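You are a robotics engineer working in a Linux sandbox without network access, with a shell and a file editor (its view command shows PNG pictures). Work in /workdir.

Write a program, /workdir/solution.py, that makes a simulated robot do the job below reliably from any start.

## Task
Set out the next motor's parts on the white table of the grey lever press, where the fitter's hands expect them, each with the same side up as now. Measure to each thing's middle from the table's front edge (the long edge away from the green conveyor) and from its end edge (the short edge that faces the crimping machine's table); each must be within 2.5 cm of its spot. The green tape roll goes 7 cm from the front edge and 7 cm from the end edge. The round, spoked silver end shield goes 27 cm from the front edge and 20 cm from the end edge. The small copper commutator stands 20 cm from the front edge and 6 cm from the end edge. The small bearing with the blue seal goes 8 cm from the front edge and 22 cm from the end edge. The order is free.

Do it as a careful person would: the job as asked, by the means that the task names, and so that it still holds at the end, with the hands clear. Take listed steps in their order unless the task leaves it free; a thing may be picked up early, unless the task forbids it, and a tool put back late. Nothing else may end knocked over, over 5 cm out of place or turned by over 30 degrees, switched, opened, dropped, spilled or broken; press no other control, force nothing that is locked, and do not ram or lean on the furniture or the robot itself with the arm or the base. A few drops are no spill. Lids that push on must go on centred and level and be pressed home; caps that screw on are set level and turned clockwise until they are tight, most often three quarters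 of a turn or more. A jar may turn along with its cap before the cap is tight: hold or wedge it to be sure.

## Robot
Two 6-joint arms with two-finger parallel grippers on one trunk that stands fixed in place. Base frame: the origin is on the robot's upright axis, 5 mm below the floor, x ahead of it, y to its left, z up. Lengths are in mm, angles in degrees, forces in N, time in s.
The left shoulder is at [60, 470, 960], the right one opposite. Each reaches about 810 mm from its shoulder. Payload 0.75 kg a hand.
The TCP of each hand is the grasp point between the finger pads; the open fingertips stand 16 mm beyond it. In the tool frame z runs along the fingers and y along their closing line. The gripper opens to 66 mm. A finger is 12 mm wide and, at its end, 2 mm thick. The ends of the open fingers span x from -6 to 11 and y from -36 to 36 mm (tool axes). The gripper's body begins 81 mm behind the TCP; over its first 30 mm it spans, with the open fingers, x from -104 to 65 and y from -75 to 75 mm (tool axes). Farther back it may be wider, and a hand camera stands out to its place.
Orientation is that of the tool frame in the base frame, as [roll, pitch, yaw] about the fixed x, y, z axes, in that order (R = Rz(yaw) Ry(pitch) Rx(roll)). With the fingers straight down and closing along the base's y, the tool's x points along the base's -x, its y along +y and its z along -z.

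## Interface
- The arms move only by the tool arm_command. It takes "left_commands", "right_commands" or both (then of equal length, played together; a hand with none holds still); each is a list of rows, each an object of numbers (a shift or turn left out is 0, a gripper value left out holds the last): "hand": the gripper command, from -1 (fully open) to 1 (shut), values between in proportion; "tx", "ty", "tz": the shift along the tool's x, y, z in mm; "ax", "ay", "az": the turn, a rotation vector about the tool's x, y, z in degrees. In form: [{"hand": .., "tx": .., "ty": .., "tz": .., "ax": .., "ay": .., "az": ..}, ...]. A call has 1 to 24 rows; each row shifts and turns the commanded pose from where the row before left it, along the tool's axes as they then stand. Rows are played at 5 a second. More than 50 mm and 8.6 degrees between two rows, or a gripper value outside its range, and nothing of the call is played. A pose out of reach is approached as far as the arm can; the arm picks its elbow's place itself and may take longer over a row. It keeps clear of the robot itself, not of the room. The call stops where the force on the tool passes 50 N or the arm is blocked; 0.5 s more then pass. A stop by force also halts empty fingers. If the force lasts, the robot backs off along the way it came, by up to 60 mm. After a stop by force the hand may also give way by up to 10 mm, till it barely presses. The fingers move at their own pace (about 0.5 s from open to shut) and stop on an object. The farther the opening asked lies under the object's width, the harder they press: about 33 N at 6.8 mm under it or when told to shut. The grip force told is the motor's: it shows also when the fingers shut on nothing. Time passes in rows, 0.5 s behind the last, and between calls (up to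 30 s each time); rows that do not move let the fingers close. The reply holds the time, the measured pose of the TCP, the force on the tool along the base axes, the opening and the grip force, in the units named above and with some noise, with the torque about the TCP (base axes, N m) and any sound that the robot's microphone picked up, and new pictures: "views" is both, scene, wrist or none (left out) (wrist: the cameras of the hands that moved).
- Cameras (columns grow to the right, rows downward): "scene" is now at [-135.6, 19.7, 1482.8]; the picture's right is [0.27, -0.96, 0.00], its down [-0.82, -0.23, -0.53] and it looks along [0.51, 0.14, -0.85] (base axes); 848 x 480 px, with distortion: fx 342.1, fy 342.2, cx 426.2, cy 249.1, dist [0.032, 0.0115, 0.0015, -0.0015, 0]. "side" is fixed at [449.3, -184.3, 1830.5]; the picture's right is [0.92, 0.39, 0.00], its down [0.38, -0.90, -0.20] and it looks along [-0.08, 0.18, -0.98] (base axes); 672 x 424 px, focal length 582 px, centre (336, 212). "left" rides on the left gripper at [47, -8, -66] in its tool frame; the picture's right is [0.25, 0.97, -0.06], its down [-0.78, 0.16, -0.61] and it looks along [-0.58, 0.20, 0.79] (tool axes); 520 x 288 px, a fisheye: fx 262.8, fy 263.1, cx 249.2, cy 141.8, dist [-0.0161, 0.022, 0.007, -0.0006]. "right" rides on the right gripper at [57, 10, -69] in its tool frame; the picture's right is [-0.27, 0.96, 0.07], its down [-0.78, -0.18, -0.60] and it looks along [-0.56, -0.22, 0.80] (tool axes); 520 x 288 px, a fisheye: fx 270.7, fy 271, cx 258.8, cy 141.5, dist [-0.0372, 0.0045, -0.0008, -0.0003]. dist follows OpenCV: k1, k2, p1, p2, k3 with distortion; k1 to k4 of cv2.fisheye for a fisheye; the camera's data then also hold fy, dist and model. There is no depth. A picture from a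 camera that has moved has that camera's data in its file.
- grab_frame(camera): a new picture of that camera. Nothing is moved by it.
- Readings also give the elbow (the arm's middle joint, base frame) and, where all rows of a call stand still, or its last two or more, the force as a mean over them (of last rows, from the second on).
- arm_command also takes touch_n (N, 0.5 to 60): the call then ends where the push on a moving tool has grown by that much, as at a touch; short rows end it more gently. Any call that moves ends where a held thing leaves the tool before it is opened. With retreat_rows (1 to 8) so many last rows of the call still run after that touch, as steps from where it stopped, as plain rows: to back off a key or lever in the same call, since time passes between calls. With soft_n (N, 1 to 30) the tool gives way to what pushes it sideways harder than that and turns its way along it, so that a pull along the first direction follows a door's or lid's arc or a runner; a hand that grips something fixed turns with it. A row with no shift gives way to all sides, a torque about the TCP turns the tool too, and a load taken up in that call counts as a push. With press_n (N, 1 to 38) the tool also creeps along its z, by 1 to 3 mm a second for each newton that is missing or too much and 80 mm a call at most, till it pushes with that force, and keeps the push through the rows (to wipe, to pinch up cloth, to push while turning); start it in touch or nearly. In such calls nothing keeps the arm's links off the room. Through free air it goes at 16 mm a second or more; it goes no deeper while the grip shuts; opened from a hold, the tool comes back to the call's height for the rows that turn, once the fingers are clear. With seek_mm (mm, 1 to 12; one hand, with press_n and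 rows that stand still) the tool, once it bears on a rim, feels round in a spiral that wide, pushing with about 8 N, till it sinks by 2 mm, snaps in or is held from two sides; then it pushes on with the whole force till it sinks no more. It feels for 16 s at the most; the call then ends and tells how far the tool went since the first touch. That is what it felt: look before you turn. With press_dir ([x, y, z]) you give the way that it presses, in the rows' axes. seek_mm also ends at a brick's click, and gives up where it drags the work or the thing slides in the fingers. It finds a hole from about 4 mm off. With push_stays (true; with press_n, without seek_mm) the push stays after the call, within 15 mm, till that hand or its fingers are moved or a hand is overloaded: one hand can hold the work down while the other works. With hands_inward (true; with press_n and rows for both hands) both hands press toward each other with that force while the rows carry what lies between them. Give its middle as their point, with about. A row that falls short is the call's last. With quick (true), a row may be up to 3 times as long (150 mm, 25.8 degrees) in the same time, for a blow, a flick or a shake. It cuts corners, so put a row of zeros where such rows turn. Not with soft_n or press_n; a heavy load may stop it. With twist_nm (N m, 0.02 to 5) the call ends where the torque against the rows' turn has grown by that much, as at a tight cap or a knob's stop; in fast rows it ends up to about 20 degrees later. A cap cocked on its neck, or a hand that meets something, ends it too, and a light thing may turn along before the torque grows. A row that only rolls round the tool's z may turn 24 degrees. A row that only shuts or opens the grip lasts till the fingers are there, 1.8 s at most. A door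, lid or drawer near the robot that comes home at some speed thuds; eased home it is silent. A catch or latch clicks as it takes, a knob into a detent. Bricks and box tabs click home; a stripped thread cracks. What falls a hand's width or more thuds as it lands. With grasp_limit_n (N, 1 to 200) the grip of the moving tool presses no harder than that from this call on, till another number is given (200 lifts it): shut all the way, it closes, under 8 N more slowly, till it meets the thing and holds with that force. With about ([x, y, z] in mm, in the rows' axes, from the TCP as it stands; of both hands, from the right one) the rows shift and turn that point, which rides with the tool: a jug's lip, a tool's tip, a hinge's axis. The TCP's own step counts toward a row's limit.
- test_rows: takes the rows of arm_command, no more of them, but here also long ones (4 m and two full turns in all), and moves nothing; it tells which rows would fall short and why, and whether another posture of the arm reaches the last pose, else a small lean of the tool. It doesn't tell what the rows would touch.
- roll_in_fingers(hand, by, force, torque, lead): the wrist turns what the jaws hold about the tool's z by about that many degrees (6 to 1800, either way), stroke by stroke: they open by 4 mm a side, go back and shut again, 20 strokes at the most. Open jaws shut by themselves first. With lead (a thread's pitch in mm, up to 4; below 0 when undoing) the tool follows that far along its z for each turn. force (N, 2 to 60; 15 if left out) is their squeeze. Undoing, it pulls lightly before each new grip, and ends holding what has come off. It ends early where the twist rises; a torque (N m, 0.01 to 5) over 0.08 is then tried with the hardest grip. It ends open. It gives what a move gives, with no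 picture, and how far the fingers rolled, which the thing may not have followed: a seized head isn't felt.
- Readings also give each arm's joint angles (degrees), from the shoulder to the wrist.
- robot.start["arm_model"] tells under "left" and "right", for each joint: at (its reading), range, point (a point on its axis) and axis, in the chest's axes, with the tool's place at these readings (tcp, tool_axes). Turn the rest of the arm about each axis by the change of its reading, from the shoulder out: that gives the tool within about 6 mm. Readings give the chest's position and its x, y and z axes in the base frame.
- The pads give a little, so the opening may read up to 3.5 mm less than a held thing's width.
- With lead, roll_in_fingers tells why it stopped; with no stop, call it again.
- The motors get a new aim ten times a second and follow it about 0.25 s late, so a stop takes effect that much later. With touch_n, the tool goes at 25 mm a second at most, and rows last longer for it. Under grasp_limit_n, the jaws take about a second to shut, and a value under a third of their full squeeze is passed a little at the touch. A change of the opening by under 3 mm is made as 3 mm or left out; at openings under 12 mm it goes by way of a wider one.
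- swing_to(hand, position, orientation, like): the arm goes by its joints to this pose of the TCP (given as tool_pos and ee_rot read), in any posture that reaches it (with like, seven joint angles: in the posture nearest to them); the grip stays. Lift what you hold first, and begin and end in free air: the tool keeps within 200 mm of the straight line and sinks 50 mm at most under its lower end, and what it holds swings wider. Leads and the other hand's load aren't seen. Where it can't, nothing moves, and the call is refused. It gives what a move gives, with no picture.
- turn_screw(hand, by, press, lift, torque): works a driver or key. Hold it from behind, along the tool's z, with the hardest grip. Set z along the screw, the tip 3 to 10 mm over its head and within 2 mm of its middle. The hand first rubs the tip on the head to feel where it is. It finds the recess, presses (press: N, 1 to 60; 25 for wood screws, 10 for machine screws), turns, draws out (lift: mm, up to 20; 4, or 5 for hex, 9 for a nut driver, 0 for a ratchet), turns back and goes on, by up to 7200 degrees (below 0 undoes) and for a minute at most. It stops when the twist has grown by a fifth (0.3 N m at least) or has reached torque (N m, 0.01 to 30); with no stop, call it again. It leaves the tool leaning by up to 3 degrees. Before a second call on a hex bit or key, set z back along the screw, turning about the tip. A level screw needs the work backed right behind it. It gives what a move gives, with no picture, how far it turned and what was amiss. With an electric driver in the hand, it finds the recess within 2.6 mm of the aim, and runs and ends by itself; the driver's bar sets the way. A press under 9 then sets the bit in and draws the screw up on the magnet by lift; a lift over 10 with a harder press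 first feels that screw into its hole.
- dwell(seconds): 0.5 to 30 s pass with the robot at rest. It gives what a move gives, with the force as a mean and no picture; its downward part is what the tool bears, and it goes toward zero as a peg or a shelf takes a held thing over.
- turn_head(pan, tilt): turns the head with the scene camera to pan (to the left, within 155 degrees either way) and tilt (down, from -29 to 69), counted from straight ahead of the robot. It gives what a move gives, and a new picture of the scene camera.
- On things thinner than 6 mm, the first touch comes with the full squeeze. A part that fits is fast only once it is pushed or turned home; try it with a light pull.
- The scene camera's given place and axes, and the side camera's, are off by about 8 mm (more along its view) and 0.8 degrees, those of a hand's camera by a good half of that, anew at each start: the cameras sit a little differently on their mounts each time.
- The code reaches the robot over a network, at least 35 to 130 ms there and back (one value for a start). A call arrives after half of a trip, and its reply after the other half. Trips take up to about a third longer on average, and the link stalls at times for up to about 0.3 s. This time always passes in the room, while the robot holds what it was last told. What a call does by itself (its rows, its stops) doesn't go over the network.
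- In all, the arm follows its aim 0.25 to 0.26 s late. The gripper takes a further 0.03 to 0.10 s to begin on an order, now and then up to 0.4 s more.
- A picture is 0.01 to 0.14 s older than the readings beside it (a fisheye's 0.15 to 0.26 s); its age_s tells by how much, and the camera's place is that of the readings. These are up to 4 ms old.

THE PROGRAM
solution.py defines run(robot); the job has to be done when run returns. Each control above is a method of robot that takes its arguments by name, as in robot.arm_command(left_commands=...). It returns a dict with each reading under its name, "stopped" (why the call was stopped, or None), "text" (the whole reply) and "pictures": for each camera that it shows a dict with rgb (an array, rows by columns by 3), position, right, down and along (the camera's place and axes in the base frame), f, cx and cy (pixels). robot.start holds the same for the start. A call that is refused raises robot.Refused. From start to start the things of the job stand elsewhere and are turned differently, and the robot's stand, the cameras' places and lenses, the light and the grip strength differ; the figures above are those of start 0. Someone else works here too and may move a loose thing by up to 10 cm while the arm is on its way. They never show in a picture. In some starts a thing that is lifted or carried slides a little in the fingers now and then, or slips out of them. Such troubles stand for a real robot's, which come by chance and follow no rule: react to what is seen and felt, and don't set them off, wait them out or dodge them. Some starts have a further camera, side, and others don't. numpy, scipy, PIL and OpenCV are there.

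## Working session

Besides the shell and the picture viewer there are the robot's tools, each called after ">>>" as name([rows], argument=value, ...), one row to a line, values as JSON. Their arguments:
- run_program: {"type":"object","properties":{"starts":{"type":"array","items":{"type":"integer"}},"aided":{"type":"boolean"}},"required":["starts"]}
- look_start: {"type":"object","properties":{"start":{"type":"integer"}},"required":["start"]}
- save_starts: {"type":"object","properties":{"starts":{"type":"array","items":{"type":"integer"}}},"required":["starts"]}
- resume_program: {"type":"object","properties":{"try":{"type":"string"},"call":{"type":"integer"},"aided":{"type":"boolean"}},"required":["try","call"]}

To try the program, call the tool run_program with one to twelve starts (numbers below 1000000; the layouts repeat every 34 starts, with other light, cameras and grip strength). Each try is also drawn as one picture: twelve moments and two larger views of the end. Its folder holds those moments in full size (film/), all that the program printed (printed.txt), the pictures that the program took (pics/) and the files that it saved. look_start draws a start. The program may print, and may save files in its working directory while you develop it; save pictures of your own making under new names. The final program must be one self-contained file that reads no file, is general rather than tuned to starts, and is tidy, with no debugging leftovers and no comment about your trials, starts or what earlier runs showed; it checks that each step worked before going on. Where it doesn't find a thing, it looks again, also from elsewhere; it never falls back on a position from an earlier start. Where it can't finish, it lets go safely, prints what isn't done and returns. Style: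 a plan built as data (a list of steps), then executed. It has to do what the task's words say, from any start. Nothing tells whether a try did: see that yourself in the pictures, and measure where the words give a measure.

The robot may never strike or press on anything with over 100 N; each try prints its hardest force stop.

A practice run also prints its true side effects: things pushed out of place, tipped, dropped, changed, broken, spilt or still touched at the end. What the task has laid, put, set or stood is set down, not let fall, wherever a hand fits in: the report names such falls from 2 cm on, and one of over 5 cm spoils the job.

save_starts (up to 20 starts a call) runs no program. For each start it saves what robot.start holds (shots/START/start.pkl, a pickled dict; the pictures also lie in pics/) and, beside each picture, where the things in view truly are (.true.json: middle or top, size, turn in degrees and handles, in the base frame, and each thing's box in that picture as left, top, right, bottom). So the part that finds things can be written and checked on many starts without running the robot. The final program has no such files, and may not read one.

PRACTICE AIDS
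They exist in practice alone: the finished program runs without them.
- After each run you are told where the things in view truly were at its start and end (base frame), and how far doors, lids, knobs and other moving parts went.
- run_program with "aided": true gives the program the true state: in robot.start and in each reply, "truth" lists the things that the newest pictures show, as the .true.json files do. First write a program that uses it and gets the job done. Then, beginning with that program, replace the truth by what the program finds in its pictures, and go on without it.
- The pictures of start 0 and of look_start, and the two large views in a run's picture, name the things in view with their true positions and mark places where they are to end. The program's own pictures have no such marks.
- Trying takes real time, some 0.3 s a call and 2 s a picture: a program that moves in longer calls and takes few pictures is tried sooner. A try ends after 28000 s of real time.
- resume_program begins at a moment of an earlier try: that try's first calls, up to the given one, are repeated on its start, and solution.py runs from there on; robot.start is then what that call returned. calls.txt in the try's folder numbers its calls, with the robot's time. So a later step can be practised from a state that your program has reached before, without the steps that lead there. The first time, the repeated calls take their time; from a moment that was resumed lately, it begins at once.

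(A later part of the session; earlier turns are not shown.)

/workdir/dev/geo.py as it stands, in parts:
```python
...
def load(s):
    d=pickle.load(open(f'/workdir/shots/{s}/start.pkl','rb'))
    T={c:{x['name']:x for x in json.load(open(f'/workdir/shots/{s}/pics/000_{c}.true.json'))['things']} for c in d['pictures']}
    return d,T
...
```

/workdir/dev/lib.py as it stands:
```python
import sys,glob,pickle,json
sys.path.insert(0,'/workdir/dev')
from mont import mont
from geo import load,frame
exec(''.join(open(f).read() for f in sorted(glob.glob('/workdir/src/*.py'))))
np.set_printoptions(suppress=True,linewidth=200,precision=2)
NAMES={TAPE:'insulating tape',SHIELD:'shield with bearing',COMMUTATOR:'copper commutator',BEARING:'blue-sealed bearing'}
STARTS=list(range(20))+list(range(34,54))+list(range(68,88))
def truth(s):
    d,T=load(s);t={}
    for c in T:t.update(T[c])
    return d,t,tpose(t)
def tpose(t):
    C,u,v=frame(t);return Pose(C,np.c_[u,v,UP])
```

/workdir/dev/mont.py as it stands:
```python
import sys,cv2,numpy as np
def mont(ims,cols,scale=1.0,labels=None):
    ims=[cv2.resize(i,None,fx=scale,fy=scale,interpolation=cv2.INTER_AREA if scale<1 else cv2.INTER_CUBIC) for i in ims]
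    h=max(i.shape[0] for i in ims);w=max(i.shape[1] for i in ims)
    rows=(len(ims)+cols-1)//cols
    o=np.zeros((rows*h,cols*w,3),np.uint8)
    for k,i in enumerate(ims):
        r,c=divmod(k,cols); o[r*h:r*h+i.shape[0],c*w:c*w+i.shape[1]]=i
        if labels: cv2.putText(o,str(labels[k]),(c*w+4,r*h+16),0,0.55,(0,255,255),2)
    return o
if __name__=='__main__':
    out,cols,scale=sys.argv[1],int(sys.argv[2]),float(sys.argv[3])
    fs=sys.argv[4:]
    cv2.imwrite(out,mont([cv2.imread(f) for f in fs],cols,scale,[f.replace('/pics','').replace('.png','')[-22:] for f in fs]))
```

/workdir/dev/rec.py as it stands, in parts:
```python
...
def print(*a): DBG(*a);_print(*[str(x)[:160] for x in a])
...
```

```bash
cd /workdir && cat src/f_plan.py src/g_job.py dev/rec.py
```

```text
# ---------------------------------------------------------------- ways to move

HOVER = 95.0      # lift of the hand for the first look at a part
CARRY_LIFT = 16.0  # of a carried part over whatever is beneath it
TILTS = (0, 8, 15, 20, 25, 30, 34, 38, 42)
TWISTS = (8, 15, 25, 40, 60, 90, 120, 150, 180, 210, 240, 270, 300, 320, 335, 345, 352)  # from the arm's own bearing


def tool_axes(heading, tilt):
    """Fingers down and closing level, leant toward `heading` so that the camera is on top."""
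    return turn(UP * heading) @ turn([0, -tilt, 0]) @ np.diag([1.0, -1.0, -1.0])


@dataclass(frozen=True)
class Hold:
    """How a hand holds a part that stands at `place`; `side` picks the wall of a ring."""
    part: Part
    place: np.ndarray
    heading: float
    tilt: float
    side: int

    def pose(self, lift):
        axes, (low, high) = tool_axes(self.heading, self.tilt), self.part.grip_band
        low += TIP_HALF_WIDTH * axes[2, 0]
        pinch = np.r_[self.place, (low + high) / 2 + lift] + self.side * self.part.grip_offset * axes[:, 1]
        tips = pinch + axes[:, 2] / axes[2, 2] * (low - high) / 2
        return Pose(tips - axes @ TIP, axes)


class Reach:
    """One arm at the bench: the poses and ways open to it, in table coordinates."""

    def __init__(self, arm, bench):
        self.arm, self.bench = arm, bench

    @property
    def tool(self):
        return self.bench.belief.true_tool(self.arm.side, self.arm.tool)

    def from_shoulder(self, place):
        return place - self.bench.belief.table.into(self.arm.shoulder)[:2]

    def bearing(self, place):
        x, y, _ = self.bench.belief.table.out(np.r_[place, 0]) - self.arm.shoulder
        return np.degrees(np.arctan2(y, x)) - self.bench.belief["table"][3]

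    def solve(self, tool, short=25):
        """Joint angles for a pose of the tool; None if they fall more than `short` short of it."""
        reading = self.bench.belief.reading_for(self.arm.side, tool)
        joints = self.arm.solve(reading)
        miss = reading.inverse() @ self.arm.chain(joints)[2]
        return joints if length(miss.origin) + 2 * length(turn_vector(miss.axes)) < short else None

    def clearance(self, joints, opening, places):
        """The least gap between the arm and the fixtures, the trunk or the parts at `places`."""
        balls, reading = self.arm.balls(joints, opening), self.arm.chain(joints)[2]
        balls = balls[length(balls[:, :3] - self.arm.shoulder) > 180]
        centres = self.bench.belief.true_tool(self.arm.side, reading).out(reading.into(balls[:, :3]))
        return np.min(self.bench.distance(centres, places) - balls[:, 3])

    def effort(self, joints):
        """Grows with a long roll of the wrist, a twisted forearm, a stretched elbow and joints near their ends."""
        stretch = max(36 + self.arm.crook - joints[2], 0)
        cramp = max(5 - abs(joints - self.arm.limits).min(), 0)
        return 0.04 * abs(joints[5] - self.arm.joints[5]) + 0.1 * abs(joints[3]) + 0.05 * stretch ** 2 + cramp ** 2

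    def view_of(self, place, distance):
        """Joint angles at which the hand's camera looks at a place on the table; None if there are none."""
        options = []
        for tilt, twist in product((0, 15, 30), TWISTS):
            axes = tool_axes(self.bearing(place) + twist, tilt)
            joints = self.solve(Pose(np.r_[place, 0] - axes @ self.arm.mount.out([0, 0, distance]), axes), 60)
            if joints is not None and (gap := self.clearance(joints, FULL_OPENING, self.bench.places)) > 20:
                options.append((self.effort(joints) - 0.6 * tilt - min(gap, 60), joints))
        return cheapest(options)

    def hold_cost(self, hold, others):
        down, up = self.solve(hold.pose(0), short=0.5), self.solve(hold.pose(HOVER))
        if down is None or up is None:
            return np.inf
        gap = min(self.clearance(down, hold.part.opening, others), self.clearance(up, FULL_OPENING, others) - 8)
        return self.effort(down) + 400 / gap if gap > 2 else np.inf

    def holds(self, part, target, places):
        """The best holds for taking a part up and for setting it down the same way up; else None."""
        others, options = without(places, part), []
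        for tilt, side in product(TILTS, (-1, 1) if part.grip_offset else (0,)):
            ends = []
            for place in (places[part], target):
                holds = [Hold(part, place, self.bearing(place) + twist, tilt, side) for twist in TWISTS]
                ends.append([(self.hold_cost(hold, others), hold) for hold in holds])
            options += [(first + second + 0.05 * abs(take.heading - put.heading) + abs(tilt - part.best_tilt),
                         (take, put)) for (first, take), (second, put) in product(*ends)
                        if abs(take.heading - put.heading) < 130]
        return cheapest(options)

    def way_to(self, goal):
        """A clear way to some joint angles: straight, or else with the arm drawn in on the way."""
        arm, start, places = self.arm, self.arm.joints, self.bench.places
        routes = [[start, goal]]
        for waist in (start[0], goal[0], 0, -45, 45):
            routes.append([start, arm.drawn_in(start[0], start[5]), arm.drawn_in(waist, start[5]),
                           arm.drawn_in(waist, goal[5]), arm.drawn_in(goal[0], goal[5]), goal])
        options = []
        for route in routes:
            way = subdivided(route, 5)
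            lowest = min(self.bench.belief.true_tool(arm.side, arm.chain(joints)[2]).out(TIP)[2] for joints in way)
            gap = min(lowest - 20, *(self.clearance(joints, FULL_OPENING, places) for joints in way))
            if gap > 30:
                return route[1:]
            options.append((-gap if gap > 3 else np.inf, route[1:]))
        return cheapest(options)

    def carry_way(self, take, put):
        """Joint angles that carry a part low over the table, round the others where there is room."""
        others, options = without(self.bench.places, take.part), []
        span = put.place - take.place
        aside = np.array([-span[1], span[0]]) / (length(span) + 1e-6)
        shares = np.linspace(0, 1, int(max(length(span) / 14, abs(put.heading - take.heading) / 6)) + 4)
        for bow in (0, -30, 30, -60, 60, -100, 100):
            track = take.place + np.outer(shares, span) + np.outer(bow * np.sin(np.pi * shares), aside)
            lifts = CARRY_LIFT + self.bench.heights_under(track, self.bench.radius(take.part), others)
            way = [self.solve(replace(take, place=place, heading=heading).pose(lift), short=12) for place, lift, heading
                   in zip(track, lifts, take.heading + shares * (put.heading - take.heading))]
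            if any(joints is None for joints in way) or abs(np.diff(way, axis=0)).max() > 60:
                continue
            gap = min(self.clearance(joints, take.part.grip_width, others) for joints in way)
            if gap > 2 and lifts.max() < HOVER and track.min() > min(25, take.place.min() - 1):
                options.append((0.1 * abs(bow) + lifts.max() + 200 / gap, way))
        return cheapest(options)


# ---------------------------------------------------------------- the order of moves

NEAR_ENOUGH = 14.0
SPARE_SPOTS = plane_grid(np.arange(50, 340, 20), np.arange(50, 440, 20), 0)[..., :2].reshape(-1, 2)


@dataclass(frozen=True)
class Move:
    hand: Reach
    part: Part
    target: np.ndarray


def room_at(part, spot, places):
    """The gap that a part would have to the others, the fixtures and the table's edges."""
    gaps = [length(spot - place) - other.radius for other, place in without(places, part).items()]
    return min(box_distance(np.r_[spot, 0], FIXTURES), min(spot) + 10, *gaps) - part.radius


def move_cost(move, source, places):
    """A rough price of a move, from how far the arm stretches and how tight the target is."""
    stretch = max(length(move.hand.from_shoulder(place)) for place in (source, move.target))
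    stretch -= move.hand.arm.links[:2].sum()
    room = room_at(move.part, move.target, places)
    return 1 + (max(stretch, 0) / 90) ** 4 + 15 / room if stretch < 130 and room > 14 else np.inf


def routes_home(hands, part, places):
    """Lists of moves that would bring a part to its spot, by one hand or by both in turn, best first."""
    options = []
    for hand, shortfall in product(hands, (0, 10)):
        outward = hand.from_shoulder(part.spot)
        last = Move(hand, part, part.spot - shortfall * outward / length(outward))
        if move_cost(last, last.target, places) == np.inf:
            continue
        options.append((shortfall + move_cost(last, places[part], places), [last]))
        relays = [Move(helper, part, spot) for helper in hands if helper is not hand for spot in SPARE_SPOTS]
        relays = [(shortfall + move_cost(first, places[part], places) + move_cost(last, first.target, places),
                   [first, last]) for first in relays]
        options += sorted(relays, key=lambda option: option[0])[:5]
    return by_cost(options)


def routes_aside(hands, waiting, places):
    """Single moves to a spare spot after which another waiting part has a way home."""
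    moves = [Move(*choice) for choice in product(hands, waiting, SPARE_SPOTS[::2])]
    for move in by_cost([(move_cost(move, places[move.part], places), move) for move in moves]):
        after = places | {move.part: move.target}
        if any(workable(route, after) for part in waiting if part is not move.part
               for route in routes_home(hands, part, after)[:1]):
            yield [move]


def workable(route, places):
    for move in route:
        if move.hand.holds(move.part, move.target, places) is None:
            return False
        places = places | {move.part: move.target}
    return True


def order_moves(hands, places):
    """The moves that bring the parts to their spots, as far as a way is found."""
    moves = []
    while waiting := [part for part in places if length(places[part] - part.spot) > NEAR_ENOUGH]:
        routes = chain((route for part in waiting for route in routes_home(hands, part, places)),
                       routes_aside(hands, waiting, places))
        route = next((route for route in routes if workable(route, places)), None)
        if route is None:
            break
        moves += route
        places = places | {route[-1].part: route[-1].target}
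    return moves


# ---------------------------------------------------------------- the job

ROUNDS = 12
TOLERANCE = 25.0
HEAD_TILT = 50.0
GAUGE_SPOTS = ((190, 200), (140, 300), (240, 130), (130, 140), (230, 330))
EDGE_SPOTS = ((90, 90), (70, 180), (180, 70), (40, 40))
SEARCH_SPOTS = ((110, 110), (280, 110), (110, 280), (280, 280), (170, 430), (420, 70))


class Step:
    """One entry of a plan: an action of the job and what it acts on."""

    def __init__(self, action, *arguments):
        self.action, self.arguments = action, arguments


def require(value, complaint):
    if value is None or value is False:
        raise Setback(complaint)
    return value


class Job:
    """The actions of which a plan is made. Each checks its result and raises Setback if it is amiss."""

    def __init__(self, robot):
        self.robot = robot
        self.arms = [Arm(robot, side) for side in ("left", "right")]
        self.bench, self.hands = None, []
        self.holding = {}  # hand -> the part that its fingers were shut on

    def look(self, camera):
        picture = Picture(self.robot.grab_frame(camera=camera)["pictures"][camera])
        return self.bench.observe(camera, picture)

    def head_picture(self, pan, tilt):
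        return Picture(self.robot.turn_head(pan=float(pan), tilt=float(tilt))["pictures"]["scene"])

    def look_at(self, hand, place, distance):
        joints = hand.view_of(np.array(place), distance)
        way = None if joints is None else hand.way_to(joints)
        if way is None:
            return set()
        hand.arm.follow(way)
        return self.look(hand.arm.side)

    def travel(self, hand, joints):
        hand.arm.follow(require(hand.way_to(require(joints, "a pose is out of reach")), "no way is clear"))

    def glide(self, hand, goal, pace, free=True):
        """Moves the tool straight up or down to a pose, by `pace` a row."""
        rise = hand.tool.origin[2] - goal.origin[2]
        lifts = np.linspace(rise, 0, int(abs(rise) / pace) + 2)[1:]
        hand.arm.follow([require(hand.solve(goal.raised(lift)), "a pose is out of reach") for lift in lifts], free)

    def locate_table(self):
        """Draws the arms in and turns the head until the table shows."""
        for arm in self.arms:
            arm.follow([arm.drawn_in(arm.joints[0], arm.joints[5])])
        first_pan = self.robot.start["head pan, tilt"][0]
        for pan, tilt in ((first_pan, HEAD_TILT), (0, 40), (50, HEAD_TILT), (-50, HEAD_TILT)):
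            picture = self.head_picture(pan, tilt)
            picture.hide_robot(self.arms)
            table = find_table(picture)
            if table is not None:
                self.bench = Bench(table, self.arms)
                self.hands = [Reach(arm, self.bench) for arm in self.arms]
                return
        raise Setback("the table is not in sight")

    def park(self, hand):
        arm = hand.arm
        rests = [arm.drawn_in(waist, arm.joints[5]) for waist in (0, -15, 15, -30, 30)]
        rest = cheapest([(abs(joints[0]) - 2 * min(hand.clearance(joints, FULL_OPENING, {}), 50), joints)
                         for joints in rests])
        if abs(rest - arm.joints).max() > 3:
            self.travel(hand, rest)

    def survey(self):
        """Parks the arms and finds every part: from above, and failing that with the hands' cameras."""
        for hand in self.hands:
            self.park(hand)
        x, y, _ = self.bench.belief.table.out([300, 250, 0])
        pan, seen, last_places = np.degrees(np.arctan2(y, x)), set(), self.bench.places
        for aside, tilt in ((0, HEAD_TILT), (20, 65)):
            seen |= self.bench.observe("scene", self.head_picture(pan + aside, tilt))
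            if "side" in self.robot.start["pictures"] and len(seen) < len(PARTS):
                seen |= self.look("side")
            self.bench.located &= seen
            if len(seen) == len(PARTS):
                return
        for place in [place for part, place in last_places.items() if part not in seen] + list(SEARCH_SPOTS):
            if len(self.bench.located) < len(PARTS):
                hand = min(self.hands, key=lambda hand: length(hand.from_shoulder(place)))
                self.look_at(hand, place, 300)
                self.park(hand)

    def gauge(self, hand):
        """Measures a hand's camera against its fingers, then the hand against the table's two edges."""
        side = hand.arm.side
        for place in GAUGE_SPOTS:
            if side not in self.bench.gauged:
                self.look_at(hand, place, 210)
        for place in EDGE_SPOTS:
            self.look_at(hand, place, 290)
            if len(self.bench.close_edges) == 2:
                return

    def approach(self, move):
        """Comes down over a part with a look from high up and one from close by; returns the holds."""
        hand, part = move.hand, move.part

        def choose_holds():
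            return require(hand.holds(part, move.target, self.bench.places), f"there is no hold on the {part.name}")

        def confirmed(hold, within):
            require(part in self.look(hand.arm.side), f"the {part.name} is not in sight")
            place = self.bench.places[part]
            require(bool(length(place - hold.place) < within), f"the {part.name} is not where it was")
            return replace(hold, place=place)

        take, put = choose_holds()
        self.travel(hand, hand.solve(take.pose(HOVER)))
        confirmed(take, 30)
        take, put = choose_holds()
        self.travel(hand, hand.solve(take.pose(HOVER - 10)))
        self.glide(hand, take.pose(part.height + 14 - part.grip_band[0]), 15)
        return confirmed(take, 10), put

    def transfer(self, move):
        hand, part, arm = move.hand, move.part, move.hand.arm
        take, put = self.approach(move)
        require(bool(room_at(part, move.target, self.bench.places) > 8), f"the {part.name}'s target is taken")
        way = require(hand.carry_way(take, put), f"there is no way to carry the {part.name}")
        arm.set_fingers(part.opening)
        self.glide(hand, take.pose(part.height + 5 - part.grip_band[0]), 5)
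        self.glide(hand, take.pose(0), 5, free=False)
        miss = hand.tool.out(TIP) - take.pose(0).out(TIP)
        DBG('take', arm.side, part.name, take.place, 'tilt', take.tilt, 'tw', round(take.heading - hand.bearing(take.place)), round(put.heading - hand.bearing(put.place)), 'miss', miss @ turn(UP * take.heading))
        require(bool(length(miss) < 8), f"the fingers did not get down round the {part.name}")
        self.holding[hand] = part
        self.bench.expect(part, take.place, 10)
        arm.set_fingers(*np.linspace(part.opening, part.grip_width - 4, 5)[1:], 0)
        DBG('  width', arm.opening)
        require(bool(abs(arm.opening - part.grip_width) < 12), f"the fingers did not shut on the {part.name}")
        self.glide(hand, take.pose(CARRY_LIFT), 6)
        arm.follow(way)
        DBG('  width', arm.opening)
        self.set_down(hand, put.pose(miss[2]))
        self.bench.expect(part, put.place, 10)
        self.glide(hand, put.pose(HOVER), 15)
        arm.set_fingers(FULL_OPENING)
        require(part in self.look(arm.side), f"the {part.name} is not in sight")
        DBG('  put off by', self.bench.places[part] - put.place)
        require(bool(length(self.bench.places[part] - put.place) < NEAR_ENOUGH), f"the {part.name} stands off its target")

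    def set_down(self, hand, tool):
        """Lowers a held part to where it should touch and on until the hand stops sinking, then lets go."""
        arm, part = hand.arm, self.holding[hand]
        self.glide(hand, tool, 4, free=False)
        for depth in range(3, 60, 3):
            height = hand.tool.origin[2]
            self.glide(hand, tool.raised(-depth), 100, free=False)
            DBG('   depth', depth, round(height - tool.origin[2], 1), hand.tool.origin - tool.origin)
            if hand.tool.origin[2] > max(height - 1, tool.origin[2] - depth + 2):
                break
        arm.follow([arm.joints], free=False)
        arm.set_fingers(*np.linspace(arm.opening, part.opening, 4)[1:])
        del self.holding[hand]
        self.glide(hand, hand.tool.raised(30), 5)

    def let_go(self):
        """After a setback: sets down what a hand still holds and lifts the hands clear of the table."""
        for hand in self.hands:
            if hand in self.holding and hand.arm.opening > 4:
                self.set_down(hand, hand.tool)
            self.holding.pop(hand, None)
            height = hand.tool.out(TIP)[2]
            if height < HOVER - 10:
                self.glide(hand, hand.tool.raised(HOVER - height), 10)
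            if hand.arm.opening < FULL_OPENING - 3:
                hand.arm.set_fingers(FULL_OPENING)


def build_plan(job):
    """The steps that are still needed, from what is known now. Only one arm is out at a time."""
    plan = []
    for hand, moves in groupby(order_moves(job.hands, job.bench.places), key=lambda move: move.hand):
        if hand.arm.side not in job.bench.gauged and not any(hand in step.arguments for step in plan):
            plan.append(Step(job.gauge, hand))
        plan += [Step(job.transfer, move) for move in moves] + [Step(job.park, hand)]
    return plan


def run(robot):
    job = Job(robot)
    plan = [Step(job.locate_table)]
    for _ in range(ROUNDS):
        try:
            for step in plan + [Step(job.survey)]:
                step.action(*step.arguments)
            plan = build_plan(job)
        except (Setback, robot.Refused) as setback:
            print(f"Planning anew: {setback}")
            plan = [Step(job.let_go if job.bench else job.locate_table)]
        if not plan:
            break
    for part in PARTS:
        place = job.bench.places.get(part) if job.bench else None
        if place is None:
            print(f"Not done: the {part.name} was not found.")
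        elif length(place - part.spot) > TOLERANCE:
            print(f"Not done: the {part.name} is {length(place - part.spot):.0f} mm from its spot.")
        else:
            DBG(part.name, place - part.spot)


import pickle,time,traceback
_LOG=[];_TXT=[]
def DBG(*a): _TXT.append(f'[{len(_LOG)-1}] '+' '.join(str(x) for x in a))
_print=print
def print(*a): DBG(*a);_print(*[str(x)[:160] for x in a])
class Rec:
    def __init__(s,r):
        s.r=r;s.start=r.start;s.Refused=r.Refused;_LOG.append(('start',{},r.start))
    def __getattr__(s,n):
        def f(**kw):
            o=getattr(s.r,n)(**kw);_LOG.append((n,kw,o));return o
        return f
_obs=Bench.observe
def _observe(self,name,pic):
    seen=_obs(self,name,pic);b=self.belief
    DBG('   see',name,' '.join(f'{p.name[0]}{b[p,"place"]}x{b[p,"scale"][0]:.3f}' for p in PARTS if p in seen),'T',b['table'],*(('err',b[name,'error']+b[name,'drift'],'m',b[name,'mount']) if name in self.arms else ()))
    return seen
Bench.observe=_observe
_om=order_moves
def order_moves(h,p):
    t=time.process_time();m=_om(h,p);DBG('PLAN',[(x.hand.arm.side[0],x.part.name[0],x.target.round().tolist()) for x in m],round(time.process_time()-t,1));return m
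_run=run
def run(robot):
    np.set_printoptions(suppress=True,linewidth=200,precision=1)
    r=Rec(robot)
    try:_run(r)
    finally:
        DBG('cpu',round(time.process_time()));open('dbg.txt','w').write('\n'.join(_TXT)+'\n');pickle.dump(_LOG,open('log.pkl','wb'))
```

```bash
cd /workdir && cat dev/score.py dev/stats.py dev/replay.py dev/t9.py dev/pic.py dev/rd.py; ls runs; ls runs/009_11* ; cat runs/009_11*/dbg.txt | cut -c1-220
```

```text
# stdin lines: start tablex tabley yaw  tape(x y) shield(x y) comm(x y) bearing(x y)
import sys,numpy as np
G=np.array([(70,70),(200,270),(60,200),(220,80)])
for l in sys.stdin:
    a=np.array(l.split(),float)
    if not len(a): continue
    y=np.radians(a[3]);R=np.array([[np.cos(y),-np.sin(y)],[np.sin(y),np.cos(y)]])
    e=(a[4:].reshape(4,2)-a[1:3])@R+[180,200]-G
    print(int(a[0]),np.linalg.norm(e,axis=1).round(1),e.round().astype(int).tolist())
import sys,glob,re,numpy as np,pickle
np.set_printoptions(suppress=True,linewidth=200,precision=1)
rows=[]
num=lambda s:np.array(s.split(),float)
for d in sorted(sum((glob.glob(f'/workdir/runs/{a}') for a in sys.argv[1:]),[])):
    cur=None
    for l in open(d+'/dbg.txt'):
        m=re.match(r'\[(\d+)\] take (\w+) (\w).*tilt (\d+) tw (\S+) (\S+) miss \[(.*?)\]',l)
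        if m: cur=dict(run=d.split('/')[-1],i=int(m[1]),arm=m[2],p=m[3],tilt=int(m[4]),miss=num(m[7]),w=[],depth=0,off=None);rows.append(cur)
        elif 'width' in l: cur['w'].append(float(l.split()[2]))
        elif 'depth' in l: cur['depth']=int(l.split()[2]);cur['z']=num(re.findall(r'\[(.*?)\]',l)[-1])[2]
        elif 'put off' in l: cur['off']=num(re.findall(r'\[(.*?)\]',l)[-1])
    L=pickle.load(open(d+'/log.pkl','rb'))
    F=[(np.linalg.norm(o[h+'_wrist_force']),i,o[h+'_wrist_force']) for i,(n,k,o) in enumerate(L) for h in('left','right') if h+'_wrist_force' in o]
    if max(F)[0]>35: print(d.split('/')[-1],'max force',max(F)[1:],'side' in L[0][2]['pictures'])
for p in 'tceb':
    R=[r for r in rows if r['p']==p];M=np.array([r['miss'] for r in R]);W=np.array([r['w'][0] for r in R if r['w']]);O=np.array([np.linalg.norm(r['off']) for r in R if r['off'] is not None]);Z=np.array([r['z'] for r in R if 'z' in r])
    print(p,len(R),'miss',M.mean(0),M.std(0),abs(M).max(0),'w',W.min(),W.max(),'off',O.mean().round(1),O.max().round(1),'z',Z.min(),Z.max())
for r in rows:
    if np.linalg.norm(r['miss'])>4.5 or len(r['w'])<2 or abs(r['w'][0]-r['w'][1])>.6 or r['off'] is None or np.linalg.norm(r['off'])>8 or r['depth']>9 or (r['p']=='e' and r['w'][0]<39): print(*r.values())
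import sys,pickle,traceback
def replay(run_dir,src=None,patch=None,upto=10**9):
    L=pickle.load(open(f'/workdir/runs/{run_dir}/log.pkl','rb'))
    code=open(src or f'/workdir/runs/{run_dir}/solution.py').read().split('import pickle,time,traceback')[0]
    if patch: code=patch(code)
    G={'DBG':lambda *a:None,'__name__':'__main__'};exec(compile(code,'sol','exec'),G)
    class End(BaseException): pass
    class R:
        start=L[0][2];i=0
        class Refused(Exception): pass
        def __getattr__(s,n):
            def f(**k):
                R.i+=1
                if R.i>=min(len(L),upto) or L[R.i][0]!=n: raise End()
                return L[R.i][2]
            return f
    G['R']=R;J=G['Job'];init=J.__init__
    def ini(self,r): init(self,r);G['JOB']=self
    J.__init__=ini
    try:G['run'](R())
    except End: pass
    return G
exec(open('/workdir/dev/lib.py').read())
import time
class R: pass
for s in range(20):
    d,t,TP=truth(s);R.start=d;arms=[Arm(R,h) for h in('left','right')];b=Bench(TP,arms);hands=[Reach(a,b) for a in arms]
    for a in arms:a.joints=a.drawn_in(0,a.joints[5])
    for k in (0,34,68):
        t2=truth(s+k)[1]
        for p in PARTS:
            if NAMES[p] in t2: b.expect(p,tpose(t2).into(t2[NAMES[p]]['centre'])[:2],1);b.located.add(p)
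    t0=time.time();M=order_moves(hands,b.places);dt=time.time()-t0;o=[]
    for m in M:
        H=m.hand;a,c=H.holds(m.part,m.target,b.places);w0=H.way_to(H.solve(a.pose(HOVER)));w=H.carry_way(a,c)
        hh=max(b.belief.true_tool(H.arm.side,H.arm.chain(j)[2]).origin[2] for j in w)-a.pose(0).origin[2] if w else -1
        o.append(f"{H.arm.side[0]}:{m.part.name[0]}({m.target[0]:.0f},{m.target[1]:.0f}) t{a.tilt} w{a.heading-H.bearing(a.place):.0f}/{c.heading-H.bearing(c.place):.0f} h{hh:.0f} n{w0 and len(w0)}")
        b.expect(m.part,m.target,1);H.arm.joints=H.solve(c.pose(HOVER))
    print(s,f'{dt:.1f}',all(length(b.places[p]-p.spot)<11 for p in PARTS),' | '.join(o))
# usage: pic.py scale cols run:idx,idx ...
import sys,pickle,cv2,glob
sys.path.insert(0,'/workdir/dev')
from mont import mont
ims=[];lab=[]
for a in sys.argv[3:]:
    r,ix=a.split(':');L=pickle.load(open(glob.glob(f'/workdir/runs/{r}/log.pkl')[0],'rb'))
    for i in ix.split(','):
        for c,p in L[int(i)][2]['pictures'].items(): ims.append(p['rgb'][...,::-1].copy());lab.append(f'{r}:{i}{c[0]}')
cv2.imwrite('/workdir/dev/m1.png',mont(ims,int(sys.argv[2]),float(sys.argv[1]),lab))
import sys,pickle
for a in sys.argv[1:]:
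    r,i0,i1=a.split(':');L=pickle.load(open(f'/workdir/runs/{r}/log.pkl','rb'));print(r)
    for i in range(int(i0),int(i1)+1):
        n,k,o=L[i]
        for h in('left','right'):
            if h+'_commands' in k: print(i,h[0],len(k[h+'_commands']),o[h+'_joint angles'],o[h+'_tool_pos'],o[h+'_wrist_force'],o[h+'_width'],o['stopped'] or '')
002_start5
003_start0
006_start102
006_start136
006_start34
006_start68
007_start0
007_start5
008_start0
008_start1
009_start10
009_start11
009_start12
009_start13
009_start14
009_start2
009_start3
009_start4
009_start6
009_start7
009_start8
009_start9ls: cannot access 'runs/009_11*': No such file or directory
cat: 'runs/009_11*/dbg.txt': No such file or directory
```

```bash
cd /workdir && cat runs/009_start11/dbg.txt | cut -c1-200; cat runs/009_start11/printed.txt; python3 dev/stats.py '009*'; tail -3 runs/009_start11/calls.txt
```

```text
[6]    see scene t[173.4 291.4]x0.975 c[203.9  72.5]x0.995 e[313.3 120.5]x1.000 b[148.9 158.5]x1.000 T [283.5  12.6 781.  -43. ]
[6] PLAN [('l', 't', [70.0, 70.0]), ('l', 'c', [60.0, 200.0]), ('r', 'e', [190.0, 70.0]), ('l', 'e', [200.0, 270.0]), ('r', 'b', [220.0, 80.0])] 1.5
[9]    see left e[313.4 116.2]x1.002 b[149.5 154.9]x1.000 T [294.2  18.6 778.3 -42.8] err [-1.3  0.   0.1 -1.6  1.1  1.2] m [-2.  -1.1  4.6]
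[11]    see left t[171.4 284.7]x0.945 c[202.1  63.3]x1.018 b[147.  150.7]x1.003 T [300.7  23.4 774.4 -42.8] err [-0.9 -0.6  0.8  0.   1.   2.5] m [-1.9 -1.1  4.6]
[13]    see left t[170.7 284.1]x0.944 T [300.6  22.4 774.6 -42.8] err [-0.4  0.   0.5  0.2  1.   2.1] m [-2.  -1.2  4.7]
[16]    see left t[170.7 284.1]x0.945 T [300.8  22.7 774.6 -42.8] err [-0.6 -0.2  0.5  0.3  1.   2.2] m [-2.  -1.2  4.7]
[19] take left tape roll [170.7 284.1] tilt 25 tw 8 8 miss [-0.  -0.9  1.7]
[20]   width 15.5
[22]   width 15.2
[24]    depth 3 0.7 [ 0.6  0.6 -1.1]
[25]    depth 6 -1.1 [ 1.3  0.6 -1. ]
[31]    see left t[68.3 70.3]x0.944 T [301.3  22.6 774.5 -42.8] err [-1.  -0.2  0.6 -0.3  1.2  2.5] m [-2.  -1.2  4.7]
[31]   put off by [-1.7  0.3]
[33]    see left t[68.1 70.1]x0.943 c[201.3  63.4]x1.033 T [301.7  22.5 774.9 -42.7] err [-1.2 -0.4  0.1 -0.3  1.   1.9] m [-2.  -1.2  4.7]
[36]    see left c[200.9  63. ]x1.041 T [302.9  22.9 775.5 -42.7] err [-2.3 -0.9 -0.3 -0.2  1.3  2.3] m [-2.  -1.2  4.7]
[39] take left commutator [200.9  63. ] tilt 30 tw 8 8 miss [-2.   2.  -2.3]
[40]   width 26.6
[42]   width 26.3
[44]    depth 3 9.6 [4.9 0.2 9.4]
[50]    see left c[ 70.5 199.1]x1.043 b[145.9 150. ]x1.002 T [302.9  22.7 775.6 -42.7] err [-1.1 -0.6 -0.2 -0.4  1.5  2.7] m [-2.  -1.2  4.7]
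[50]   put off by [10.5 -0.9]
[53]    see right c[ 70.6 199. ]x1.038 b[145.7 149.9]x1.003 T [303.4  23.6 774.4 -42.6] err [-0.3 -1.4  2.   2.8 -0.   1.4] m [1.  0.9 1.9]
[55]    see right t[67.5 69.4]x0.937 c[ 70.6 198.9]x1.037 e[311.  110.5]x1.004 b[145.9 149.9]x1.003 T [302.3  24.5 774.5 -42.7] err [ 3.  -2.8  1.   1.7 -0.2  2.3] m [1.1 0.9 2.1]
[57]    see right c[ 70.4 198.7]x1.030 e[310.5 110.8]x1.005 b[145.4 149.9]x1.003 T [302.7  24.  775.2 -42.6] err [ 1.6 -2.8  0.2  2.5 -1.   1.5] m [1.1 0.9 2.1]
[60]    see right e[310.3 110.8]x1.006 b[145.3 149.8]x1.003 T [302.5  23.9 775.4 -42.6] err [ 2.5 -1.9  0.1  2.3 -0.8  1.9] m [1.1 0.9 2.1]
[63] take right end shield [310.3 110.8] tilt 20 tw 15 15 miss [1.3 0.4 7.1]
[64]   width 42.2
[66]   width 42.2
[68]    depth 3 0.2 [ 0.1  1.1 -2.2]
[69]    depth 6 -2.2 [ 0.1  0.7 -3.2]
[70]    depth 9 -3.2 [ 0.5  2.7 -3.3]
[76]    see right t[67.1 69.7]x0.935 e[190.3  74.4]x1.005 b[145.3 150.1]x1.003 T [302.1  23.5 775.6 -42.6] err [ 2.8 -2.  -0.5  2.7 -0.9  2.5] m [1.1 0.9 2.1]
[76]   put off by [0.3 4.4]
[79]    see left t[67.1 69.7]x0.936 e[190.5  74.4]x1.003 T [302.   23.5 775.4 -42.6] err [-2.4  1.4 -0.2 -0.1  1.3  2.1] m [-2.1 -1.2  4.7]
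[82]    see left  T [302.1  23.6 775.4 -42.6] err [-2.8  0.9  0.3 -0.3  1.4  2.1] m [-2.1 -1.2  4.7]
[82] Planning anew: the end shield is not in sight
[85]    see scene t[67.2 69.5]x0.935 c[ 70.3 198.6]x1.029 e[286.1  78.4]x1.003 b[145.2 149.9]x1.003 T [302.6  25.  775.7 -42.8]
[85] PLAN [('r', 'e', [190.0, 70.0]), ('l', 'e', [200.0, 270.0]), ('r', 'b', [220.0, 80.0])] 0.7
[87]    see right t[67.1 69.5]x0.935 c[ 70.2 198.6]x1.029 e[285.7  77.8]x1.003 b[145.2 149.9]x1.003 T [302.7  24.9 775.6 -42.8] err [ 1.  -1.8  0.4  3.1 -1.1  1.1] m [1.1 0.9 2.1]
[90]    see right e[285.8  77.9]x1.003 b[145.2 150. ]x1.003 T [302.6  24.8 775.6 -42.8] err [ 1.4 -1.2  0.6  2.9 -1.   1.4] m [1.1 0.9 2.1]
[93] take right end shield [285.8  77.9] tilt 8 tw 15 15 miss [1.7 0.5 2.7]
[94]   width 42.2
[96]   width 42.2
[98]    depth 3 -0.0 [ 0.1  0.2 -1.7]
[99]    depth 6 -1.7 [ 0.6  3.7 -2.6]
[105]    see right t[66.9 69.6]x0.935 e[190.5  74.3]x1.003 T [302.6  24.7 775.7 -42.8] err [ 1.5 -1.4  0.5  3.1 -1.1  1.8] m [1.1 0.9 2.1]
[105]   put off by [0.5 4.3]
[108]    see left t[66.9 69.6]x0.935 e[190.8  74.5]x1.002 T [302.6  24.6 775.6 -42.8] err [-2.8  1.7  0.1  0.   1.4  2.3] m [-2.1 -1.2  4.7]
[111]    see left e[191.   74.5]x1.002 T [302.7  24.7 775.5 -42.8] err [-3.3  1.4  0.7 -0.   1.7  2.4] m [-2.1 -1.2  4.7]
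[114] take left end shield [191.   74.5] tilt 30 tw 8 8 miss [ 1.  -1.8  1.4]
[115]   width 41.1
[117]   width 41.1
[119]    depth 3 0.5 [-0.1  1.4  0.3]
[125]    see left e[200.4 271.2]x1.001 b[145.2 149.8]x1.002 T [302.8  24.7 775.6 -42.8] err [-2.2  1.9  0.3  0.5  1.7  2.5] m [-2.1 -1.2  4.7]
[125]   put off by [0.4 1.2]
[128]    see right c[ 70.1 198.6]x1.030 b[145.1 149.9]x1.003 T [302.6  24.5 775.6 -42.7] err [ 3.4 -1.9  0.2  2.6 -1.3  1.9] m [1.1 0.9 2.1]
[131]    see right c[ 70.1 198.6]x1.029 b[145.2 149.8]x1.003 T [302.4  24.4 775.7 -42.7] err [ 4.5 -1.4  0.1  2.8 -1.4  2.3] m [1.1 0.9 2.1]
[134] take right blue-sealed bearing [145.2 149.8] tilt 25 tw 15 8 miss [0.4 0.3 3. ]
[135]   width 30.3
[137]   width 30.3
[139]    depth 3 2.0 [0.7 3.  1.9]
[145]    see right t[66.9 69.6]x0.935 b[221.   83.9]x1.004 T [302.3  24.3 775.7 -42.7] err [ 3.8 -1.  -0.6  1.8 -1.7  2.8] m [1.1 0.9 2.1]
[145]   put off by [1.  3.9]
[147]    see scene t[67.  69.6]x0.935 c[ 70.  198.6]x1.028 e[200.4 272. ]x1.002 b[221.3  83.7]x1.004 T [302.3  24.6 775.8 -42.8]
[147] PLAN [] 0.0
[147] tape roll [-3.  -0.4]
[147] commutator [10.  -1.4]
[147] end shield [0.4 2. ]
[147] blue-sealed bearing [1.3 3.7]
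[147] cpu 15
Planning anew: the end shield is not in sight
009_start10 max force (93, [33.1, -23.7, -9.2]) True
009_start11 max force (34, [24.1, -30.7, -0.3]) True
009_start13 max force (33, [20.3, -33.6, 2.0]) True
009_start2 max force (86, [-21.2, -28.8, -4.0]) True
009_start3 max force (13, [27.7, -23.7, -0.7]) True
009_start4 max force (13, [25.5, 30.0, 2.4]) True
009_start6 max force (65, [-28.6, -20.8, -4.6]) True
009_start7 max force (54, [23.8, 29.5, 5.9]) True
009_start9 max force (62, [29.7, -26.7, -0.7]) True
t 12 miss [0.1 0.1 0.5] [0.9 0.9 1.3] [1.4 1.8 3.4] w 12.2 17.9 off 3.6 10.2 z -2.5 5.0
c 12 miss [-0.4  0.2 -0.1] [1.1 0.9 1.2] [2.  2.  2.3] w 24.6 28.8 off 3.7 10.5 z -4.9 9.4
e 19 miss [ 0.2 -0.1  1.6] [0.9 0.6 2.1] [1.7 1.8 7.1] w 41.1 42.4 off 2.9 8.6 z -3.3 7.1
b 13 miss [-0.  -0.3  2. ] [0.6 0.5 1. ] [1.3 1.4 3.7] w 29.9 30.8 off 2.8 5.9 z -1.1 1.9
009_start11 39 left c 30 [-2.   2.  -2.3] [26.6, 26.3] 3 [10.5 -0.9] 9.4
009_start11 63 right e 20 [1.3 0.4 7.1] [42.2, 42.2] 9 [0.3 4.4] -3.3
009_start12 57 left e 0 [-0.9 -0.7 -0.3] [42.2] 3 None -0.5
009_start12 76 left e 0 [-1.1  0.5  0.5] [42.2, 42.2] 9 [7.9 3.3] -2.0
009_start2 61 left e 30 [0.5 0.2 4.5] [42.2, 42.2] 6 [4.4 2.7] 1.0
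009_start3 18 left t 25 [-0.8 -0.8 -0.9] [17.9, 16.0] 3 [ 0.5 -6.3] 5.0
009_start3 62 right e 25 [0.5 0.5 1.4] [41.6] 0 None
009_start8 18 left t 0 [-0.5 -0.8 -0.3] [14.6, 14.6] 3 [ -0.2 -10.2] -0.1
009_start9 67 left e 34 [ 0.6 -0.1  5.7] [42.4, 42.4] 6 [2.3 1.1] -0.2
145 253.4 s grab_frame
146 258.0 s arm_command
147 259.1 s turn_head
```

```bash
cd /workdir && ls runs/009_start11; python3 dev/t9.py
```

```text
calls.txt
dbg.txt
film
film.png
log.pkl
pics
printed.txt
solution.py
0 1.5 True l:t(70,70) t0 w90/120 h16 n1 | l:c(60,200) t20 w8/8 h26 n1 | r:e(190,110) t20 w8/40 h16 n1 | l:e(200,270) t25 w8/8 h16 n1 | r:b(220,80) t30 w25/25 h16 n1
1 1.4 True l:t(70,70) t25 w15/25 h26 n1 | l:c(60,200) t15 w15/25 h16 n1 | l:e(200,270) t38 w8/8 h16 n1 | l:b(150,150) t15 w15/15 h16 n1 | r:b(220,80) t15 w15/25 h16 n1
2 1.5 True l:t(70,70) t0 w180/210 h16 n1 | l:c(60,200) t15 w15/25 h16 n1 | l:e(200,270) t30 w8/8 h16 n1 | l:b(170,130) t20 w25/15 h16 n1 | r:b(220,80) t15 w40/40 h16 n1
3 1.4 True l:t(70,70) t25 w335/352 h26 n1 | r:c(60,200) t15 w40/25 h16 n1 | r:e(200,270) t25 w8/8 h16 n1 | r:b(220,80) t8 w150/150 h16 n1
4 1.4 True l:t(70,70) t8 w320/320 h16 n1 | r:c(60,200) t25 w8/15 h16 n1 | r:e(200,270) t38 w8/8 h16 n1 | r:b(220,80) t8 w15/15 h16 n1
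5 1.5 True r:t(70,70) t0 w210/180 h16 n1 | r:c(60,200) t15 w210/240 h16 n1 | r:e(200,270) t0 w240/240 h16 n1 | r:b(220,80) t8 w240/210 h16 n1
6 1.5 True l:t(70,70) t0 w210/240 h16 n1 | l:c(60,200) t15 w345/300 h16 n1 | r:e(190,70) t25 w8/40 h16 n1 | l:e(200,270) t25 w352/345 h26 n1 | l:b(220,80) t25 w40/8 h16 n1
7 1.4 True l:t(70,70) t0 w270/270 h26 n1 | l:c(60,200) t15 w345/300 h16 n1 | r:e(190,90) t20 w8/15 h16 n1 | l:e(200,270) t25 w352/345 h16 n1 | r:b(220,80) t30 w335/352 h16 n1
8 1.5 True l:t(70,70) t0 w210/240 h16 n1 | l:c(60,200) t15 w150/180 h16 n1 | l:e(200,270) t0 w180/180 h16 n1 | l:b(220,80) t8 w120/180 h16 n1
9 1.3 True l:t(70,70) t0 w210/240 h16 n1 | l:c(60,200) t25 w25/8 h26 n1 | l:e(200,270) t34 w8/8 h16 n1 | l:b(220,80) t20 w8/15 h16 n1
10 1.4 True l:t(70,70) t0 w240/240 h16 n1 | l:c(60,200) t25 w352/352 h16 n1 | r:e(190,130) t20 w8/8 h16 n1 | l:e(200,270) t34 w352/352 h26 n1 | r:b(220,80) t42 w8/40 h16 n1
11 1.4 True l:t(70,70) t20 w335/345 h16 n1 | l:c(60,200) t30 w352/352 h16 n1 | r:e(190,70) t20 w8/40 h16 n1 | l:e(200,270) t30 w352/352 h26 n1 | r:b(220,80) t25 w8/15 h16 n1
12 1.4 True l:t(70,70) t0 w40/90 h16 n1 | l:c(60,200) t15 w180/180 h16 n1 | l:e(200,270) t0 w180/150 h16 n1 | l:b(220,80) t8 w120/150 h16 n1
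13 1.3 True l:t(70,70) t20 w15/40 h37 n1 | l:c(60,200) t20 w60/40 h16 n1 | r:e(200,270) t30 w8/8 h16 n1 | r:b(220,80) t8 w15/15 h16 n1
14 1.4 True r:t(70,70) t0 w210/180 h26 n1 | r:c(60,200) t15 w240/270 h16 n1 | r:e(200,270) t0 w270/270 h16 n1 | r:b(220,80) t8 w270/270 h16 n1
15 1.4 True l:t(70,70) t0 w270/270 h26 n5 | l:c(60,200) t20 w352/300 h16 n1 | r:e(190,110) t20 w25/25 h16 n1 | l:e(200,270) t25 w352/352 h16 n1 | r:b(220,80) t20 w8/15 h16 n1
16 1.3 True l:t(70,70) t0 w270/270 h16 n5 | r:c(60,200) t15 w60/40 h16 n1 | r:e(200,270) t30 w8/8 h16 n1 | r:b(220,80) t8 w25/15 h16 n1
17 1.4 True l:t(70,70) t0 w180/180 h16 n1 | l:c(60,200) t15 w90/150 h16 n1 | l:e(200,270) t0 w180/150 h16 n1 | l:b(220,80) t8 w120/150 h16 n1
18 1.3 True l:t(70,70) t15 w335/300 h16 n1 | l:c(60,200) t15 w345/320 h16 n1 | l:e(200,270) t34 w352/335 h16 n1 | l:b(220,80) t8 w320/335 h16 n1
19 1.3 True l:t(70,70) t0 w270/270 h16 n5 | r:c(60,200) t20 w25/8 h16 n1 | r:e(200,270) t34 w8/8 h16 n1 | r:b(220,80) t8 w15/15 h16 n1
```

View /workdir/runs/009_start11/film.png

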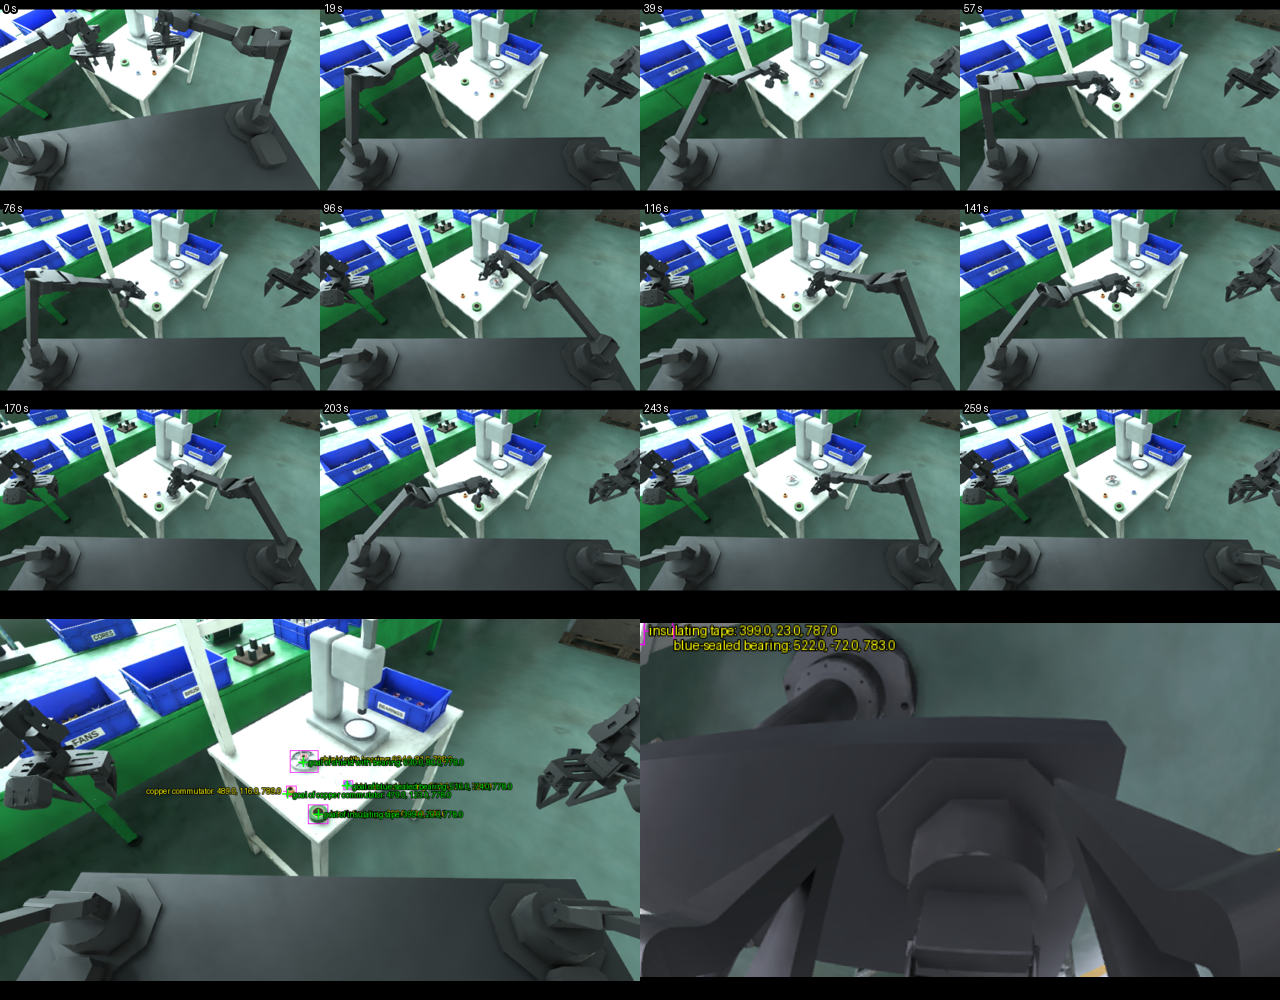

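```bash
cd /workdir && cat dev/lib.py && cat > dev/t13.py <<'E'
import glob,pickle,numpy as np
np.set_printoptions(suppress=True,linewidth=200,precision=0)
bins=[0,10,15,20,25,30,35,40,45,50,60,80,180]
print(bins)
for d in sorted(glob.glob('/workdir/runs/00[89]*')):
    L=pickle.load(open(d+'/log.pkl','rb'))
    for h in('left','right'):
        A=np.array([(abs(o[h+'_joint angles'][3]),np.linalg.norm(o[h+'_wrist_force'])) for n,k,o in L if h+'_commands' in k])
        if len(A)>10: print(d[-11:],h[0],np.array([max(A[(A[:,0]>=a)&(A[:,0]<b),1],default=0) for a,b in zip(bins,bins[1:])]))
E
python3 dev/t13.py
```

```text
import sys,glob,pickle,json
sys.path.insert(0,'/workdir/dev')
from mont import mont
from geo import load,frame
exec(''.join(open(f).read() for f in sorted(glob.glob('/workdir/src/*.py'))))
np.set_printoptions(suppress=True,linewidth=200,precision=2)
NAMES={TAPE:'insulating tape',SHIELD:'shield with bearing',COMMUTATOR:'copper commutator',BEARING:'blue-sealed bearing'}
STARTS=list(range(20))+list(range(34,54))+list(range(68,88))
def truth(s):
    d,T=load(s);t={}
    for c in T:t.update(T[c])
    return d,t,tpose(t)
def tpose(t):
    C,u,v=frame(t);return Pose(C,np.c_[u,v,UP])
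[0, 10, 15, 20, 25, 30, 35, 40, 45, 50, 60, 80, 180]
/008_start0 l [ 0.  0.  0.  0.  0. 26. 31. 35. 29.  9. 23. 19.]
/008_start0 r [ 0.  0.  0.  0. 34. 35. 33. 38.  0.  0. 28. 21.]
/008_start1 l [ 0.  0.  0.  0.  0. 37. 36. 31. 32. 32. 24. 23.]
/008_start1 r [ 0.  0.  0. 27.  0.  0.  0. 31. 24. 25. 23. 13.]
009_start10 l [ 0.  0.  0. 26.  8. 25. 42. 32. 29. 29. 24. 21.]
009_start10 r [ 0.  0.  0. 28. 23. 31. 37.  7. 13.  0. 28. 12.]
009_start11 l [ 0.  0.  0.  0. 35. 39. 35. 30. 31. 25. 28. 20.]
009_start11 r [ 0.  0.  0. 24.  0. 29. 30. 26. 22. 33. 27. 12.]
009_start12 l [ 0.  0.  0.  0.  0.  0.  0.  0.  0.  0.  0. 21.]
009_start13 l [ 0.  0.  0. 30.  0. 39. 11. 36.  0.  0. 27. 13.]
009_start13 r [ 0.  0.  0.  0.  0.  0. 12. 32.  0. 26. 20. 20.]
009_start14 r [ 0.  0.  0.  0.  0.  0.  0.  0.  5. 31.  0. 22.]
/009_start2 l [ 0.  0.  0.  0. 24. 29. 30. 21. 27. 33. 27. 22.]
/009_start2 r [ 0.  0.  0. 31.  0.  0. 36.  0. 16.  0. 27. 12.]
/009_start3 l [ 0.  0.  0.  0. 32. 34.  0. 36. 21.  0.  9. 22.]
/009_start3 r [ 0.  0.  0.  0.  0. 30. 32. 34. 30.  0. 24. 19.]
/009_start4 r [ 0.  0.  0. 30.  0. 39. 35. 37. 30. 24. 23. 23.]
/009_start6 l [ 0.  0.  0.  0.  0.  0.  9. 31. 31. 25. 23. 20.]
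/009_start6 r [ 0.  0.  0. 29.  0.  0. 36. 12. 25. 28. 26. 11.]
/009_start7 l [ 0.  0.  0.  0.  0.  0. 31. 36. 28. 21. 24. 19.]
/009_start7 r [ 0.  0.  0. 27.  0.  6. 38. 33. 31. 24. 29. 17.]
/009_start8 l [ 0.  0.  0.  0.  0.  0.  0.  0.  0. 23. 14. 18.]
/009_start9 l [ 0.  0.  0.  0.  0. 40. 27. 25. 29. 25. 25. 19.]
```

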